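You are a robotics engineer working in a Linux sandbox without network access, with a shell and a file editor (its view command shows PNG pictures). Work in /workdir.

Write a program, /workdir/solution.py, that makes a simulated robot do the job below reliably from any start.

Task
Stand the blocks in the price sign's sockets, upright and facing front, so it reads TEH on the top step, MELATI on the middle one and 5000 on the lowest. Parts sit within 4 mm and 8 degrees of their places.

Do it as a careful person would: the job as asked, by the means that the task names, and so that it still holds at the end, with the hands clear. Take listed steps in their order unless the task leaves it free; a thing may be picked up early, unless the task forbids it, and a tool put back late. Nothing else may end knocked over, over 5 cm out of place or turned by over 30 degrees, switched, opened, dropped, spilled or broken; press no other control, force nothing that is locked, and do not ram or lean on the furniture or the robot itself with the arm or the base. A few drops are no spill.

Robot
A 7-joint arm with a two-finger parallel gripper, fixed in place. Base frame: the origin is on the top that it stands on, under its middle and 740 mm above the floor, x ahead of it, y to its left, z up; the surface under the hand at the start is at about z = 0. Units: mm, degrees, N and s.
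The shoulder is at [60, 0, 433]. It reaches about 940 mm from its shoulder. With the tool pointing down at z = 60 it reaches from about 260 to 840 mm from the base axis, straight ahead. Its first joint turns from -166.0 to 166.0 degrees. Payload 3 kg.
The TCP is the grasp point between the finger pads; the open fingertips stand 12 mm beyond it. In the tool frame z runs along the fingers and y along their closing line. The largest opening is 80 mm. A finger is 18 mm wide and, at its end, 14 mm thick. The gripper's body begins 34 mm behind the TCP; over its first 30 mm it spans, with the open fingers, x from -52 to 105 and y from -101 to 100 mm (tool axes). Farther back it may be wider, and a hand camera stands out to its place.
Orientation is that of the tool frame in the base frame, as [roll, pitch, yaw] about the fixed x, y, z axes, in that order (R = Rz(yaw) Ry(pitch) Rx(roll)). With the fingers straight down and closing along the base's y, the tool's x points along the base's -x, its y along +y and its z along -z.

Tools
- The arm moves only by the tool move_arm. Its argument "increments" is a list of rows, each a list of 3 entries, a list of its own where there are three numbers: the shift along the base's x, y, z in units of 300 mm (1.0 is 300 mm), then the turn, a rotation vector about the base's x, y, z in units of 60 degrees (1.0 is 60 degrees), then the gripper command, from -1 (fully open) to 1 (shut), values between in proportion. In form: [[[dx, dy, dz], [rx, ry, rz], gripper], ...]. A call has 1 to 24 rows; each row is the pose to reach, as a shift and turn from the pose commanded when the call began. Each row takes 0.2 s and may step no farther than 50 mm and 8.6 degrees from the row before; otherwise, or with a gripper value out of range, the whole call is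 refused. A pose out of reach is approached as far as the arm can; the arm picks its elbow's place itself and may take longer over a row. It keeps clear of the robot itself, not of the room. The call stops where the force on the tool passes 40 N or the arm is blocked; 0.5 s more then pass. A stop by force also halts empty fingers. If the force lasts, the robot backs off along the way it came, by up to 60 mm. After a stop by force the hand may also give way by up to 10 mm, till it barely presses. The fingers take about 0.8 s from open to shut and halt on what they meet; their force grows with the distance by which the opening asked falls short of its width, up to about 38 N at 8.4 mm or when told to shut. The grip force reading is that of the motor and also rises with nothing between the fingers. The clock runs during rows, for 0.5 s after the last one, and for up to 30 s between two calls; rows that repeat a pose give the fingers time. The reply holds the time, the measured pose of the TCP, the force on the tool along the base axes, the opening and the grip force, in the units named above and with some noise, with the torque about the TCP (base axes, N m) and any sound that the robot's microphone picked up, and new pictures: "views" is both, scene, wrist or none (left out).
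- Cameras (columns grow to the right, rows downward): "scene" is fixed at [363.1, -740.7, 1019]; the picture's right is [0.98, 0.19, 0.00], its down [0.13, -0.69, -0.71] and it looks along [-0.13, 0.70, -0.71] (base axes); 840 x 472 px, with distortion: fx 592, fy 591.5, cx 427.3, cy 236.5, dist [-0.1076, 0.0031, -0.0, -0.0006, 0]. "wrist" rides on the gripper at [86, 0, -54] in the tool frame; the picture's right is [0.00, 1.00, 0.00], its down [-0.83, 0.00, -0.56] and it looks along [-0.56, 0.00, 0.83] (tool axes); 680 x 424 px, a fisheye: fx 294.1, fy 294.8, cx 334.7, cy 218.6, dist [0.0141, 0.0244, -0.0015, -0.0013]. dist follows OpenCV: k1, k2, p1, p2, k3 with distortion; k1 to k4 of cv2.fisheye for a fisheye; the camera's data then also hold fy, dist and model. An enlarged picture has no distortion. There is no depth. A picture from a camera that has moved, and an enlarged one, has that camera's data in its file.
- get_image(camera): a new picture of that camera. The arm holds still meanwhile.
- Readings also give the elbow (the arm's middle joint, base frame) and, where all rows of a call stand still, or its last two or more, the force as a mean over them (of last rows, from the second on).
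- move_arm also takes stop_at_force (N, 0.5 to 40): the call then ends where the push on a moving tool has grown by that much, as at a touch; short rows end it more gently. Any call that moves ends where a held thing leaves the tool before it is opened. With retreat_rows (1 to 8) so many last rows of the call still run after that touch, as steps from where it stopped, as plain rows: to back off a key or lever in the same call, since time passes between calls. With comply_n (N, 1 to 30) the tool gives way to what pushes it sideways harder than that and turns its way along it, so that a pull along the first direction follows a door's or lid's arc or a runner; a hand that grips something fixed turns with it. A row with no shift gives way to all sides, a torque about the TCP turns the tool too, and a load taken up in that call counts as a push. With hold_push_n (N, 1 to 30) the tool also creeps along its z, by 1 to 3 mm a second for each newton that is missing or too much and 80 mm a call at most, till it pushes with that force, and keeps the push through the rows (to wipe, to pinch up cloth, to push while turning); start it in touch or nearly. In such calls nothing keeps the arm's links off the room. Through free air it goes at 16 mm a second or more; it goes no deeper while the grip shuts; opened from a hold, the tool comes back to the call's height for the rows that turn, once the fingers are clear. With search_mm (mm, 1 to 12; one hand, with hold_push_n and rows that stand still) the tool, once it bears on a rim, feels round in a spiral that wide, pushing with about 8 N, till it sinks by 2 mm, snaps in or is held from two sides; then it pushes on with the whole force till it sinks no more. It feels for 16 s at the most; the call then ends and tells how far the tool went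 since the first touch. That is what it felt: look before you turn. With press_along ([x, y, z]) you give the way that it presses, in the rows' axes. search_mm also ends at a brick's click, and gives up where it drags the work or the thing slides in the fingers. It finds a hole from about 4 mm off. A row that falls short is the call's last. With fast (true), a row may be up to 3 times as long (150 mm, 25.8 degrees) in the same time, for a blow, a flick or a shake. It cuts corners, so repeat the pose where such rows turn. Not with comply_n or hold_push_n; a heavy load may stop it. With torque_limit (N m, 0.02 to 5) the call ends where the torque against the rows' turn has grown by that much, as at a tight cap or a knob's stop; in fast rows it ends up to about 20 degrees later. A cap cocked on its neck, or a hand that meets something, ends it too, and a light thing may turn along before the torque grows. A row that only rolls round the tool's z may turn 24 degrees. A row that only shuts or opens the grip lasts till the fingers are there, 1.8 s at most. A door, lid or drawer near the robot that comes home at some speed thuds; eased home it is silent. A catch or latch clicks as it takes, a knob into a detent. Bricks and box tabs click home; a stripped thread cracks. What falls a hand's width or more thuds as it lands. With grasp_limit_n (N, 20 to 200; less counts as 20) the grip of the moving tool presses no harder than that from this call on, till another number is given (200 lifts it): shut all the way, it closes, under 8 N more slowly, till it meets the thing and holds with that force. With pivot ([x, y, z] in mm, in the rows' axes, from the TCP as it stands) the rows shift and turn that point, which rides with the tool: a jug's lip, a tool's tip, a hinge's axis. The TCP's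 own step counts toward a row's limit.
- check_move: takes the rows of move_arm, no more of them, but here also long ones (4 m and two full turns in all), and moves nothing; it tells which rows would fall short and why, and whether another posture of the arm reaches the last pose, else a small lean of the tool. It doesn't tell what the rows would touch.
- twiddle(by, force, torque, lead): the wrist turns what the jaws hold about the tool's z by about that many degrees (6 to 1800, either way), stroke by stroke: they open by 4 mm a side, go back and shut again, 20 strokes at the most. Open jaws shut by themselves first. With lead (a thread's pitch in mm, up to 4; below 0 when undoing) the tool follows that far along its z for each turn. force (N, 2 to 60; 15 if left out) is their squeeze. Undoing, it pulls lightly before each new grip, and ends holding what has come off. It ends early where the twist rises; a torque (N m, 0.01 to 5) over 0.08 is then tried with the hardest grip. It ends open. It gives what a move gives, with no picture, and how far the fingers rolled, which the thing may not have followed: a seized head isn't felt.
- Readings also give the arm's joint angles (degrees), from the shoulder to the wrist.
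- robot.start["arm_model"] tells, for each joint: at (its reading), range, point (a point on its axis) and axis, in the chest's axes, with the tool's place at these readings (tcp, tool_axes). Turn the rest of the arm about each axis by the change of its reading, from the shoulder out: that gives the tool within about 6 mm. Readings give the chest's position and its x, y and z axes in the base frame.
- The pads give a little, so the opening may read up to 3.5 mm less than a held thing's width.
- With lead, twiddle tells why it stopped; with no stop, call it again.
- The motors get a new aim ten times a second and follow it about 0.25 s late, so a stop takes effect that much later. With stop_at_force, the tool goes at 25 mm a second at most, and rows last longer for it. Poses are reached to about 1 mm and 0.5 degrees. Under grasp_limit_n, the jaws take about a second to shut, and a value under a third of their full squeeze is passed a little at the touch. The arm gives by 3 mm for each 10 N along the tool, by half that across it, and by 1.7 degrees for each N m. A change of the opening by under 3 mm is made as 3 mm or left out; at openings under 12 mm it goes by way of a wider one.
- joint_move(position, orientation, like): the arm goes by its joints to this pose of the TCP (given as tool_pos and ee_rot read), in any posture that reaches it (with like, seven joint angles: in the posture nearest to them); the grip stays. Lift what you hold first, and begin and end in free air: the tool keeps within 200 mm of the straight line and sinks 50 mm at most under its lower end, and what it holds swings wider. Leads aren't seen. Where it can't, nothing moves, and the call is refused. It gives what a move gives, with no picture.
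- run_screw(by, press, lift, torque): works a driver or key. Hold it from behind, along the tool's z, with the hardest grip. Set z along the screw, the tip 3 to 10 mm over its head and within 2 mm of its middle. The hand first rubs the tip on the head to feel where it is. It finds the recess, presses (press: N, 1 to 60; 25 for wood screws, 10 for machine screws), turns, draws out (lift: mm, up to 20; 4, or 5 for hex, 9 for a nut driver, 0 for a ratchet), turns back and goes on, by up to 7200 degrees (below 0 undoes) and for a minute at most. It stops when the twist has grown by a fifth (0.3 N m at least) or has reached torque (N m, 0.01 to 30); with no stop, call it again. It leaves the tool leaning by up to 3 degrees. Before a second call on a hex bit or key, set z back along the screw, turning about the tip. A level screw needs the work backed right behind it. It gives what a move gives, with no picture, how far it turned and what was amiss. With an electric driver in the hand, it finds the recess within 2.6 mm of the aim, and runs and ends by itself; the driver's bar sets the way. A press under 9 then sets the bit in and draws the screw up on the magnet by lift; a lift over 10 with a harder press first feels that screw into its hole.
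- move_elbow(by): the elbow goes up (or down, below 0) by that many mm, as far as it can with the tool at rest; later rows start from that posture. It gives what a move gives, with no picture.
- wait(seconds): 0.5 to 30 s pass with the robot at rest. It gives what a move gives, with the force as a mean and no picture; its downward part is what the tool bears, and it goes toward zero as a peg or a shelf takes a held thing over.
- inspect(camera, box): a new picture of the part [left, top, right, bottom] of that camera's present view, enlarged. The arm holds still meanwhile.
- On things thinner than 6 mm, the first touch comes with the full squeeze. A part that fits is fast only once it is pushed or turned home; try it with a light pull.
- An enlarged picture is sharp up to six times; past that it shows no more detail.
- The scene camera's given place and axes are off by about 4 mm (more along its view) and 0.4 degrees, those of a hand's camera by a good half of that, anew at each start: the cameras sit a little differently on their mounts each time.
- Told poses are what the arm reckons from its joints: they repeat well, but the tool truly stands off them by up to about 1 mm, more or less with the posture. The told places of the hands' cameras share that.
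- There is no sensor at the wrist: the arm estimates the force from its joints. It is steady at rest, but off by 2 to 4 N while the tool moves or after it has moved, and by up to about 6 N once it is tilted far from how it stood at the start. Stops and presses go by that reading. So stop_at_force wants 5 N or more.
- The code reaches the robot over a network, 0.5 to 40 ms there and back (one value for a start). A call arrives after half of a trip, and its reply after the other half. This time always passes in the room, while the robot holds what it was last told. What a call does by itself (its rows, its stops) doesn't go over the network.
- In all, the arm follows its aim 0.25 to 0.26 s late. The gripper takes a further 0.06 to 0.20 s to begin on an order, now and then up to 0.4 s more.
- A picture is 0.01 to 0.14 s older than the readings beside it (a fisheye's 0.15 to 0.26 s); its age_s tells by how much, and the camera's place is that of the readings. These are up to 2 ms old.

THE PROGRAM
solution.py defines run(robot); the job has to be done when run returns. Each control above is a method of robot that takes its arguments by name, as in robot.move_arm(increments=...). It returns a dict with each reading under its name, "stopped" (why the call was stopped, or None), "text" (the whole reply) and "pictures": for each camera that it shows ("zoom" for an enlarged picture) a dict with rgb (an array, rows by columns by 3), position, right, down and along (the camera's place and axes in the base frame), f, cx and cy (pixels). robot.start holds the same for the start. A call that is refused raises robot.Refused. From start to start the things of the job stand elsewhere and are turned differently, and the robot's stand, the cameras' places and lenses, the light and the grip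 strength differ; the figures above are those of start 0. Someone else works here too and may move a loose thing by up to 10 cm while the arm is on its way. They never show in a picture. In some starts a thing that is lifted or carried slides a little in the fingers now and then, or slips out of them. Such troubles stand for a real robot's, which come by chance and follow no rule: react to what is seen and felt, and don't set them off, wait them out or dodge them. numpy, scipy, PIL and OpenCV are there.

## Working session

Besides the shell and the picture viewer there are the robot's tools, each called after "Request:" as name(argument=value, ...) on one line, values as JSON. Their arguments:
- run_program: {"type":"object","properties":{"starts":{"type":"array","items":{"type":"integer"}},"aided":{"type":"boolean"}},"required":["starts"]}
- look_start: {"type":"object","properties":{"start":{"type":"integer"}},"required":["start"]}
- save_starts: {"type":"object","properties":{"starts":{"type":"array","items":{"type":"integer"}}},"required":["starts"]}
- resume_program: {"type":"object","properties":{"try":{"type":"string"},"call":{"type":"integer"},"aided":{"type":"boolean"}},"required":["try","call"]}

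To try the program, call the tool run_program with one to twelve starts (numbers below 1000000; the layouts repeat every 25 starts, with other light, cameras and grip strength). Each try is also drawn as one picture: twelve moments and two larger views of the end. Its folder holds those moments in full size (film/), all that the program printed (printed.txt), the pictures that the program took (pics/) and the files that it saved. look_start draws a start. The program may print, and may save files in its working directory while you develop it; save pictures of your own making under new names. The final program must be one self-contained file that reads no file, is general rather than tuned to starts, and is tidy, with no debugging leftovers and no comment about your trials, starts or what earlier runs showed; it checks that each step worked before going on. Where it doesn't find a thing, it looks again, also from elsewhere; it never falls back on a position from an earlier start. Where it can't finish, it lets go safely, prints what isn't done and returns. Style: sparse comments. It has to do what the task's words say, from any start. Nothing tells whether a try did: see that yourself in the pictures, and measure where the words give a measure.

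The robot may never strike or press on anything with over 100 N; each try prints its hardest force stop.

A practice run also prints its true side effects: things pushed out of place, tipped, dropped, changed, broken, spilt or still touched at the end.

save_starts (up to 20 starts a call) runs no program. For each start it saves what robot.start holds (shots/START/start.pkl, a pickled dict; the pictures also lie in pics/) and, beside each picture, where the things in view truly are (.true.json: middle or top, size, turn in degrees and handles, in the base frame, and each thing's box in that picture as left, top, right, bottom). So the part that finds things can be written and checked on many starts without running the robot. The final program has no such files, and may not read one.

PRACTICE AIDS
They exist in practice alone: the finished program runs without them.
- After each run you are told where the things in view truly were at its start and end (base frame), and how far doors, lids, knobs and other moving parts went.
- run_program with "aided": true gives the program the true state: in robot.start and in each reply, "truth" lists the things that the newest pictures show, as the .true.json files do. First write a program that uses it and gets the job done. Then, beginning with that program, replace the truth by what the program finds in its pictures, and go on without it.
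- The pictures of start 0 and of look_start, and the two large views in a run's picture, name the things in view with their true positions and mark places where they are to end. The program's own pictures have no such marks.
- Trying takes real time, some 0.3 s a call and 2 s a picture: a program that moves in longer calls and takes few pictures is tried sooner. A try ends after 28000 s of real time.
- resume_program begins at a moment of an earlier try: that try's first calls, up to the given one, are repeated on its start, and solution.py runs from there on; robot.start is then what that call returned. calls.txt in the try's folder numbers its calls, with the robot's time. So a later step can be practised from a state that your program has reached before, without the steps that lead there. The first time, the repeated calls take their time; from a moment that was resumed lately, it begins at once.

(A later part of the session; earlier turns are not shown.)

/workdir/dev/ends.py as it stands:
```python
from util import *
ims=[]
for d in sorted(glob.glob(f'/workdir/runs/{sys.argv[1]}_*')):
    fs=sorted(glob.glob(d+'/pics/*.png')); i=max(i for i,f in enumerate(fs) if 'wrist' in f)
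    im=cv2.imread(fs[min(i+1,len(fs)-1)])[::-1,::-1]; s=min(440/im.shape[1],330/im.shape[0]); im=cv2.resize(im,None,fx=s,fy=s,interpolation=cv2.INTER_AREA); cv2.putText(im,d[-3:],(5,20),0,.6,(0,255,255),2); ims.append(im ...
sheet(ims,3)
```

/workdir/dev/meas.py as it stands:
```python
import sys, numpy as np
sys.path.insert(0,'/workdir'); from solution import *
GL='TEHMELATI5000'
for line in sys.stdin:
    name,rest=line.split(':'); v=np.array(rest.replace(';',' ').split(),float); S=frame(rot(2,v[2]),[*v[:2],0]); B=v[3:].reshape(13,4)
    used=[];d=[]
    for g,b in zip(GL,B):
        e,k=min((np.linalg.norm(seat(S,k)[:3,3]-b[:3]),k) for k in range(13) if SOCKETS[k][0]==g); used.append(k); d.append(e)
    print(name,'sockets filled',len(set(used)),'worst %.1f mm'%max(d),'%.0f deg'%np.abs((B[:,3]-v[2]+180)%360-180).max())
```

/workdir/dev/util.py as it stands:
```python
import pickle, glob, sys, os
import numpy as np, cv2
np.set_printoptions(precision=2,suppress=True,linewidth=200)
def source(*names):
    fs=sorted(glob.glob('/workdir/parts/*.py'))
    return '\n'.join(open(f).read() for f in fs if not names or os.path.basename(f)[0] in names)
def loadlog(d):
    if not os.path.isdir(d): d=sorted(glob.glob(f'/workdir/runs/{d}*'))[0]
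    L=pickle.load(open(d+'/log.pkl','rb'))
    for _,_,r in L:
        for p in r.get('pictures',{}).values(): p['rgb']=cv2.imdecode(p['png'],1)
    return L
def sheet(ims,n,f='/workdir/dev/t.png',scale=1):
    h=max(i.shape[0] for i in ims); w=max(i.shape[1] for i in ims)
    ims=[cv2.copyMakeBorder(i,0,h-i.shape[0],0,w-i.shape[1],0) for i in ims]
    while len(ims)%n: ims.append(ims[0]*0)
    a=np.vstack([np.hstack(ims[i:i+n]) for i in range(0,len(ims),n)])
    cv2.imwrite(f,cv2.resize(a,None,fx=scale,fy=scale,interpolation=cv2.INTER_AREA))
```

View /workdir/dev/t.png

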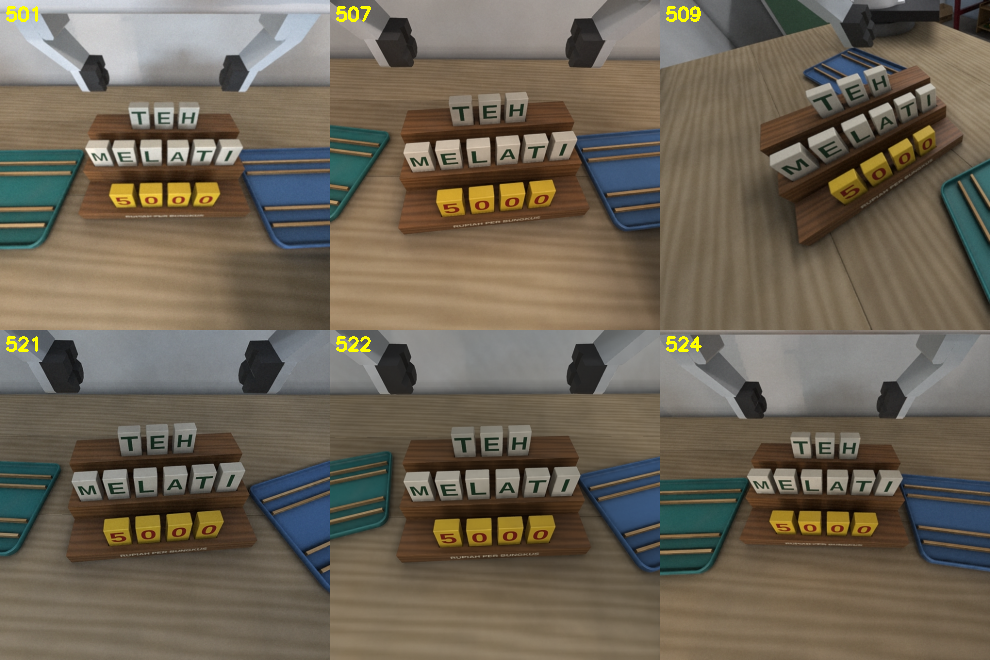

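Request:
run_program(starts=[511,519,523,503,514,515])

```text
start 511: the program ran to its end; ended at 537 s after 272 calls; force stops 0; side effects: none; picture: runs/038_start511/film.png
truly, at the start (base frame, mm): stepped sign stand middle [533.0, 94.0, 45.0], turned -131.0 degrees; letter block middle [302.0, -56.0, 31.0], turned -139.0 degrees; letter block middle [693.0, 346.0, 31.0], turned -151.0 degrees; letter block middle [402.0, -82.0, 31.0], turned -139.0 degrees; letter block middle [785.0, 300.0, 31.0], turned -151.0 degrees; letter block middle [270.0, -196.0, 31.0], turned -139.0 degrees; letter block middle [795.0, 402.0, 31.0], turned -151.0 degrees; letter block middle [258.0, -94.0, 31.0], turned -139.0 degrees; letter block middle [684.0, 243.0, 31.0], turned -151.0 degrees; letter block middle [358.0, -120.0, 31.0], turned -139.0 degrees; number block middle [836.0, 328.0, 31.0], turned -151.0 degrees; number block middle [744.0, 374.0, 31.0], turned -151.0 degrees; number block middle [214.0, -132.0, 31.0], turned -139.0 degrees; number block middle [735.0, 271.0, 31.0], turned -151.0 degrees; blue letter tray middle [310.0, -109.0, 7.0], turned -139.0 degrees
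truly, at the end (base frame, mm): stepped sign stand middle [533.0, 94.0, 45.0], turned -131.0 degrees; letter block middle [590.0, 96.0, 105.0], turned -131.0 degrees; letter block middle [565.0, 142.0, 73.0], turned -131.0 degrees; letter block middle [540.0, 38.0, 105.0], turned -131.0 degrees; letter block middle [589.0, 171.0, 73.0], turned -131.0 degrees; letter block middle [565.0, 66.0, 105.0], turned -131.0 degrees; letter block middle [539.0, 113.0, 73.0], turned -131.0 degrees; letter block middle [514.0, 84.0, 73.0], turned -131.0 degrees; letter block middle [491.0, 56.0, 73.0], turned -131.0 degrees; letter block middle [466.0, 27.0, 73.0], turned -131.0 degrees; number block middle [527.0, 174.0, 41.0], turned -131.0 degrees; number block middle [477.0, 117.0, 41.0], turned -131.0 degrees; number block middle [453.0, 88.0, 41.0], turned -131.0 degrees; number block middle [502.0, 146.0, 41.0], turned -131.0 degrees; blue letter tray middle [309.0, -109.0, 7.0], turned -139.0 degrees; teal letter tray middle [741.0, 320.0, 7.0], turned -151.0 degrees
The sign reads TEH MELATI 5000.

start 519: the program ran to its end; ended at 734 s after 356 calls; force stops 0; side effects: none; picture: runs/038_start519/film.png
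truly, at the start (base frame, mm): stepped sign stand middle [280.0, 393.0, 45.0], turned -98.0 degrees; letter block middle [252.0, 144.0, 31.0], turned -88.0 degrees; letter block middle [264.0, 681.0, 31.0], turned -95.0 degrees; letter block middle [335.0, 205.0, 31.0], turned -88.0 degrees; letter block middle [354.0, 730.0, 31.0], turned -95.0 degrees; letter block middle [342.0, 32.0, 31.0], turned -88.0 degrees; letter block middle [275.0, 796.0, 31.0], turned -95.0 degrees; letter block middle [255.0, 86.0, 31.0], turned -88.0 degrees; letter block middle [343.0, 615.0, 31.0], turned -95.0 degrees; letter block middle [337.0, 147.0, 31.0], turned -88.0 degrees; number block middle [360.0, 788.0, 31.0], turned -95.0 degrees; number block middle [270.0, 738.0, 31.0], turned -95.0 degrees; number block middle [257.0, 28.0, 31.0], turned -88.0 degrees; number block middle [349.0, 673.0, 31.0], turned -95.0 degrees; blue letter tray middle [299.0, 117.0, 7.0], turned -88.0 degrees
truly, at the end (base frame, mm): stepped sign stand middle [280.0, 393.0, 45.0], turned -98.0 degrees; letter block middle [327.0, 425.0, 105.0], turned -98.0 degrees; letter block middle [279.0, 450.0, 73.0], turned -98.0 degrees; letter block middle [316.0, 349.0, 105.0], turned -97.0 degrees; letter block middle [284.0, 488.0, 73.0], turned -98.0 degrees; letter block middle [322.0, 387.0, 105.0], turned -98.0 degrees; letter block middle [274.0, 413.0, 73.0], turned -98.0 degrees; letter block middle [270.0, 375.0, 73.0], turned -98.0 degrees; letter block middle [265.0, 338.0, 73.0], turned -98.0 degrees; letter block middle [259.0, 299.0, 73.0], turned -98.0 degrees; number block middle [230.0, 457.0, 41.0], turned -98.0 degrees; number block middle [219.0, 382.0, 41.0], turned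 -98.0 degrees; number block middle [214.0, 344.0, 41.0], turned -98.0 degrees; number block middle [225.0, 419.0, 41.0], turned -98.0 degrees; blue letter tray middle [298.0, 117.0, 7.0], turned -87.0 degrees; teal letter tray middle [311.0, 705.0, 7.0], turned -95.0 degrees
Looking again: the block has slipped out of the fingers.
Looking again: the block has slipped out of the fingers.
Looking again: the block has slipped out of the fingers.
The sign reads TEH MELATI 5000.

start 523: the program ran to its end; ended at 625 s after 298 calls; force stops 0; side effects: none; picture: runs/038_start523/film.png
truly, at the start (base frame, mm): stepped sign stand middle [306.0, -98.0, 45.0], turned -91.0 degrees; letter block middle [245.0, -373.0, 31.0], turned -83.0 degrees; letter block middle [275.0, 175.0, 31.0], turned -87.0 degrees; letter block middle [323.0, -306.0, 31.0], turned -83.0 degrees; letter block middle [358.0, 237.0, 31.0], turned -87.0 degrees; letter block middle [343.0, -478.0, 31.0], turned -83.0 degrees; letter block middle [270.0, 291.0, 31.0], turned -87.0 degrees; letter block middle [252.0, -431.0, 31.0], turned -83.0 degrees; letter block middle [363.0, 121.0, 31.0], turned -87.0 degrees; letter block middle [330.0, -363.0, 31.0], turned -83.0 degrees; number block middle [355.0, 295.0, 31.0], turned -87.0 degrees; number block middle [273.0, 233.0, 31.0], turned -87.0 degrees; number block middle [259.0, -488.0, 31.0], turned -83.0 degrees; number block middle [360.0, 179.0, 31.0], turned -87.0 degrees; teal letter tray middle [319.0, 206.0, 7.0], turned -87.0 degrees
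truly, at the end (base frame, mm): stepped sign stand middle [306.0, -98.0, 45.0], turned -91.0 degrees; letter block middle [297.0, -154.0, 73.0], turned -91.0 degrees; letter block middle [348.0, -99.0, 105.0], turned -91.0 degrees; letter block middle [347.0, -137.0, 105.0], turned -91.0 degrees; letter block middle [300.0, -3.0, 73.0], turned -91.0 degrees; letter block middle [299.0, -42.0, 73.0], turned -91.0 degrees; letter block middle [298.0, -80.0, 73.0], turned -91.0 degrees; letter block middle [298.0, -117.0, 73.0], turned -91.0 degrees; letter block middle [348.0, -60.0, 105.0], turned -91.0 degrees; letter block middle [296.0, -193.0, 73.0], turned -91.0 degrees; number block middle [249.0, -40.0, 41.0], turned -90.0 degrees; number block middle [248.0, -79.0, 41.0], turned -90.0 degrees; number block middle [247.0, -154.0, 41.0], turned -91.0 degrees; number block middle [247.0, -116.0, 41.0], turned -91.0 degrees; blue letter tray middle [294.0, -397.0, 7.0], turned -83.0 degrees
The sign reads TEH MELATI 5000.

start 503: the program ran to its end; ended at 514 s after 254 calls; force stops 0; side effects: none; picture: runs/038_start503/film.png
truly, at the start (base frame, mm): stepped sign stand middle [279.0, 281.0, 45.0], turned -86.0 degrees; letter block middle [264.0, 31.0, 31.0], turned -86.0 degrees; letter block middle [264.0, 554.0, 31.0], turned -96.0 degrees; letter block middle [345.0, 95.0, 31.0], turned -86.0 degrees; letter block middle [355.0, 602.0, 31.0], turned -96.0 degrees; letter block middle [357.0, -79.0, 31.0], turned -86.0 degrees; letter block middle [277.0, 669.0, 31.0], turned -96.0 degrees; letter block middle [268.0, -27.0, 31.0], turned -86.0 degrees; letter block middle [343.0, 487.0, 31.0], turned -96.0 degrees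; letter block middle [349.0, 37.0, 31.0], turned -86.0 degrees; number block middle [362.0, 660.0, 31.0], turned -96.0 degrees; number block middle [271.0, 611.0, 31.0], turned -96.0 degrees; number block middle [272.0, -85.0, 31.0], turned -86.0 degrees; number block middle [349.0, 544.0, 31.0], turned -96.0 degrees; blue letter tray middle [311.0, 5.0, 7.0], turned -86.0 degrees
truly, at the end (base frame, mm): stepped sign stand middle [279.0, 281.0, 45.0], turned -86.0 degrees; letter block middle [318.0, 321.0, 105.0], turned -87.0 degrees; letter block middle [267.0, 337.0, 73.0], turned -87.0 degrees; letter block middle [323.0, 245.0, 105.0], turned -86.0 degrees; letter block middle [265.0, 375.0, 73.0], turned -87.0 degrees; letter block middle [321.0, 283.0, 105.0], turned -87.0 degrees; letter block middle [270.0, 299.0, 73.0], turned -87.0 degrees; letter block middle [272.0, 261.0, 73.0], turned -86.0 degrees; letter block middle [275.0, 224.0, 73.0], turned -87.0 degrees; letter block middle [277.0, 185.0, 73.0], turned -87.0 degrees; number block middle [218.0, 335.0, 41.0], turned -87.0 degrees; number block middle [223.0, 258.0, 41.0], turned -87.0 degrees; number block middle [225.0, 221.0, 41.0], turned -86.0 degrees; number block middle [220.0, 296.0, 41.0], turned -87.0 degrees; teal letter tray middle [312.0, 577.0, 7.0], turned -96.0 degrees; blue letter tray middle [311.0, 5.0, 7.0], turned -86.0 degrees
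The sign reads TEH MELATI 5000.

start 514: the program ran to its end; ended at 668 s after 335 calls; force stops 0; side effects: none; picture: runs/038_start514/film.png
truly, at the start (base frame, mm): stepped sign stand middle [302.0, 187.0, 45.0], turned -95.0 degrees; letter block middle [254.0, -75.0, 31.0], turned -87.0 degrees; letter block middle [256.0, 473.0, 31.0], turned -101.0 degrees; letter block middle [335.0, -12.0, 31.0], turned -87.0 degrees; letter block middle [350.0, 514.0, 31.0], turned -101.0 degrees; letter block middle [345.0, -185.0, 31.0], turned -87.0 degrees; letter block middle [277.0, 587.0, 31.0], turned -101.0 degrees; letter block middle [257.0, -133.0, 31.0], turned -87.0 degrees; letter block middle [328.0, 400.0, 31.0], turned -101.0 degrees; letter block middle [339.0, -70.0, 31.0], turned -87.0 degrees; number block middle [361.0, 571.0, 31.0], turned -101.0 degrees; number block middle [266.0, 530.0, 31.0], turned -101.0 degrees; number block middle [261.0, -190.0, 31.0], turned -87.0 degrees; number block middle [339.0, 457.0, 31.0], turned -101.0 degrees; blue letter tray middle [300.0, -101.0, 7.0], turned -87.0 degrees
truly, at the end (base frame, mm): stepped sign stand middle [302.0, 187.0, 45.0], turned -95.0 degrees; letter block middle [347.0, 220.0, 105.0], turned -95.0 degrees; letter block middle [299.0, 244.0, 73.0], turned -95.0 degrees; letter block middle [341.0, 145.0, 105.0], turned -95.0 degrees; letter block middle [303.0, 282.0, 73.0], turned -96.0 degrees; letter block middle [344.0, 183.0, 105.0], turned -96.0 degrees; letter block middle [296.0, 206.0, 73.0], turned -95.0 degrees; letter block middle [293.0, 168.0, 73.0], turned -95.0 degrees; letter block middle [289.0, 130.0, 73.0], turned -96.0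 degrees; letter block middle [285.0, 93.0, 73.0], turned -96.0 degrees; number block middle [250.0, 249.0, 41.0], turned -96.0 degrees; number block middle [243.0, 173.0, 41.0], turned -95.0 degrees; number block middle [240.0, 136.0, 41.0], turned -96.0 degrees; number block middle [246.0, 211.0, 41.0], turned -95.0 degrees; teal letter tray middle [305.0, 493.0, 7.0], turned -101.0 degrees; blue letter tray middle [299.0, -101.0, 7.0], turned -87.0 degrees
Looking again: the block has slipped out of the fingers.
The sign reads TEH MELATI 5000.

start 515: the program ran to its end; ended at 636 s after 302 calls; force stops 0; side effects: none; picture: runs/038_start515/film.png
truly, at the start (base frame, mm): stepped sign stand middle [257.0, 289.0, 45.0], turned -92.0 degrees; letter block middle [250.0, 44.0, 31.0], turned -90.0 degrees; letter block middle [245.0, 578.0, 31.0], turned -99.0 degrees; letter block middle [335.0, 102.0, 31.0], turned -90.0 degrees; letter block middle [338.0, 622.0, 31.0], turned -99.0 degrees; letter block middle [335.0, -72.0, 31.0], turned -90.0 degrees; letter block middle [264.0, 693.0, 31.0], turned -99.0 degrees; letter block middle [250.0, -14.0, 31.0], turned -90.0 degrees; letter block middle [320.0, 507.0, 31.0], turned -99.0 degrees; letter block middle [335.0, 44.0, 31.0], turned -90.0 degrees; number block middle [348.0, 679.0, 31.0], turned -99.0 degrees; number block middle [254.0, 635.0, 31.0], turned -99.0 degrees; number block middle [250.0, -72.0, 31.0], turned -90.0 degrees; number block middle [329.0, 565.0, 31.0], turned -99.0 degrees; blue letter tray middle [295.0, 15.0, 7.0], turned -90.0 degrees
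truly, at the end (base frame, mm): stepped sign stand middle [257.0, 289.0, 45.0], turned -92.0 degrees; letter block middle [300.0, 325.0, 105.0], turned -92.0 degrees; letter block middle [251.0, 346.0, 73.0], turned -92.0 degrees; letter block middle [298.0, 250.0, 105.0], turned -92.0 degrees; letter block middle [253.0, 384.0, 73.0], turned -92.0 degrees; letter block middle [299.0, 287.0, 105.0], turned -92.0 degrees; letter block middle [249.0, 308.0, 73.0], turned -92.0 degrees; letter block middle [249.0, 270.0, 73.0], turned -92.0 degrees; letter block middle [247.0, 232.0, 73.0], turned -92.0 degrees; letter block middle [246.0, 194.0, 73.0], turned -92.0 degrees; number block middle [202.0, 348.0, 41.0], turned -92.0 degrees; number block middle [198.0, 273.0, 41.0], turned -92.0 degrees; number block middle [197.0, 233.0, 41.0], turned -92.0 degrees; number block middle [200.0, 310.0, 41.0], turned -92.0 degrees; teal letter tray middle [294.0, 600.0, 7.0], turned -99.0 degrees; blue letter tray middle [295.0, 15.0, 7.0], turned -90.0 degrees
The sign reads TEH MELATI 5000.
```

```bash
cd /workdir; python3 dev/meas.py <<'E'
511: 533 94 -131; 590 96 105 -131; 565 142 73 -131; 540 38 105 -131; 589 171 73 -131; 565 66 105 -131; 539 113 73 -131; 514 84 73 -131; 491 56 73 -131; 466 27 73 -131; 527 174 41 -131; 477 117 41 -131; 453 88 41 -131; 502 146 41 -131
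519: 280 393 -98; 327 425 105 -98; 279 450 73 -98; 316 349 105 -97; 284 488 73 -98; 322 387 105 -98; 274 413 73 -98; 270 375 73 -98; 265 338 73 -98; 259 299 73 -98; 230 457 41 -98; 219 382 41 -98; 214 344 41 -98; 225 419 41 -98
523: 306 -98 -91; 297 -154 73 -91; 348 -99 105 -91; 347 -137 105 -91; 300 -3 73 -91; 299 -42 73 -91; 298 -80 73 -91; 298 -117 73 -91; 348 -60 105 -91; 296 -193 73 -91; 249 -40 41 -90; 248 -79 41 -90; 247 -154 41 -91; 247 -116 41 -91
503: 279 281 -86; 318 321 105 -87; 267 337 73 -87; 323 245 105 -86; 265 375 73 -87; 321 283 105 -87; 270 299 73 -87; 272 261 73 -86; 275 224 73 -87; 277 185 73 -87; 218 335 41 -87; 223 258 41 -87; 225 221 41 -86; 220 296 41 -87
514: 302 187 -95; 347 220 105 -95; 299 244 73 -95; 341 145 105 -95; 303 282 73 -96; 344 183 105 -96; 296 206 73 -95; 293 168 73 -95; 289 130 73 -96; 285 93 73 -96; 250 249 41 -96; 243 173 41 -95; 240 136 41 -96; 246 211 41 -95
515: 257 289 -92; 300 325 105 -92; 251 346 73 -92; 298 250 105 -92; 253 384 73 -92; 299 287 105 -92; 249 308 73 -92; 249 270 73 -92; 247 232 73 -92; 246 194 73 -92; 202 348 41 -92; 198 273 41 -92; 197 233 41 -92; 200 310 41 -92
E
python3 dev/ends.py 038; md5sum solution.py runs/037_start501/solution.py runs/038_start515/solution.py; grep -c slipped runs/03[78]*/printed.txt | grep -v ":0"; grep -n "print(\|open(" solution.py
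```

```text
511 sockets filled 13 worst 1.6 mm 0 deg
519 sockets filled 13 worst 1.3 mm 1 deg
523 sockets filled 13 worst 1.2 mm 1 deg
503 sockets filled 13 worst 1.4 mm 1 deg
514 sockets filled 13 worst 1.2 mm 1 deg
515 sockets filled 13 worst 1.1 mm 0 deg
9a5948582f583383888402b05b6b4eef  solution.py
9a5948582f583383888402b05b6b4eef  runs/037_start501/solution.py
9a5948582f583383888402b05b6b4eef  runs/038_start515/solution.py
runs/037_start507/printed.txt:1
runs/037_start522/printed.txt:1
runs/037_start524/printed.txt:1
runs/038_start514/printed.txt:1
runs/038_start519/printed.txt:3
639:def footprint(cells):
709:        T, half = footprint(tops[0])
735:            T, half = footprint(cells)
1592:                print(f"Looking again: {trouble}.")
1612:            print(f"While clearing up: {trouble}.")
1614:        print("Not done: " + ", ".join(missing) + "." if missing else "The sign reads " + " ".join(ROWS[::-1]) + ".")
```

View /workdir/dev/t.png

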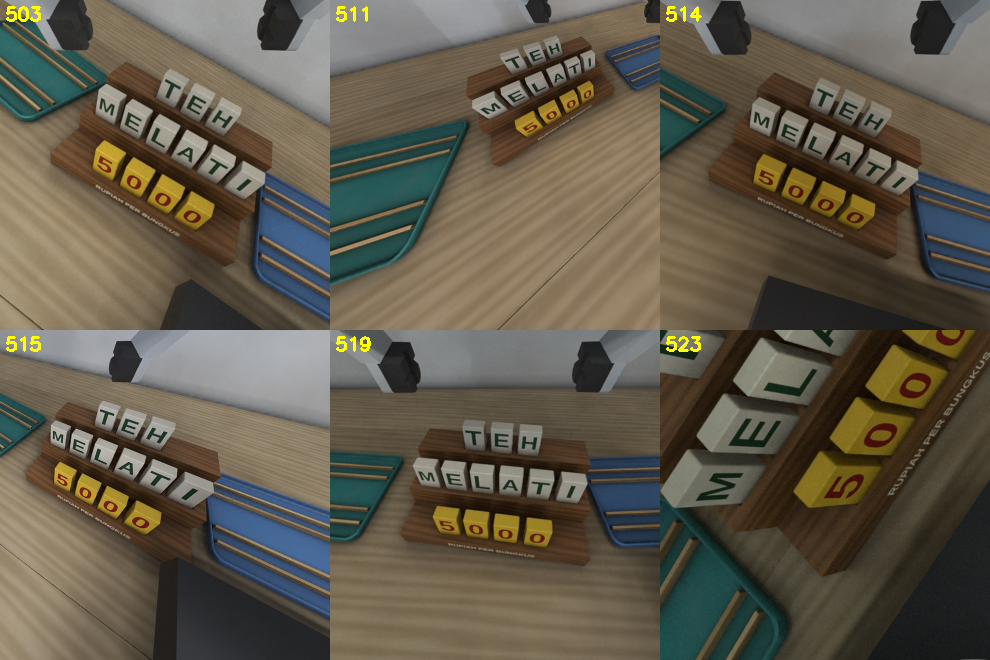

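View /workdir/runs/038_start523/film.png

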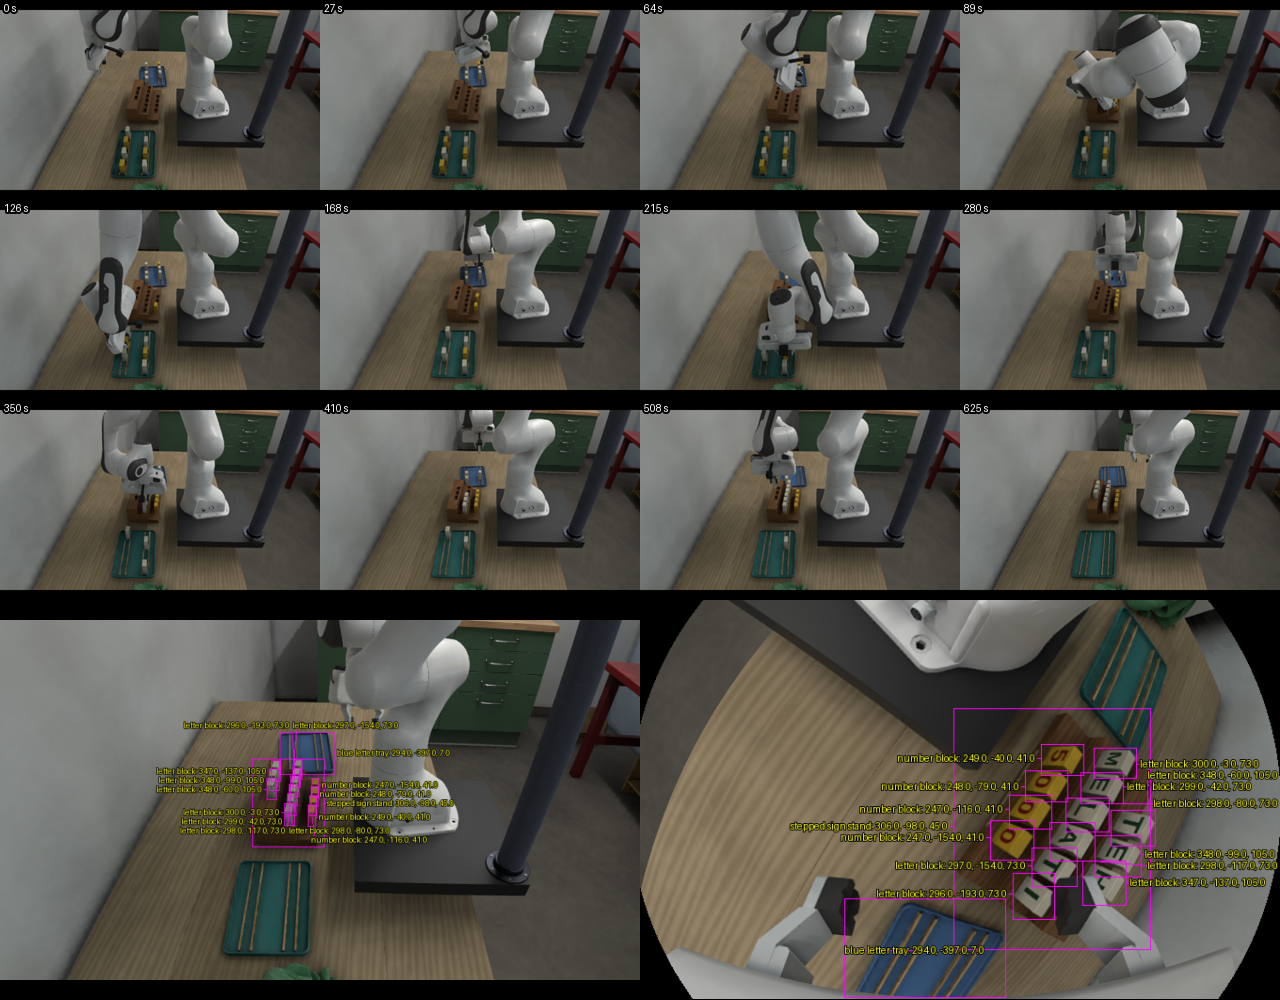

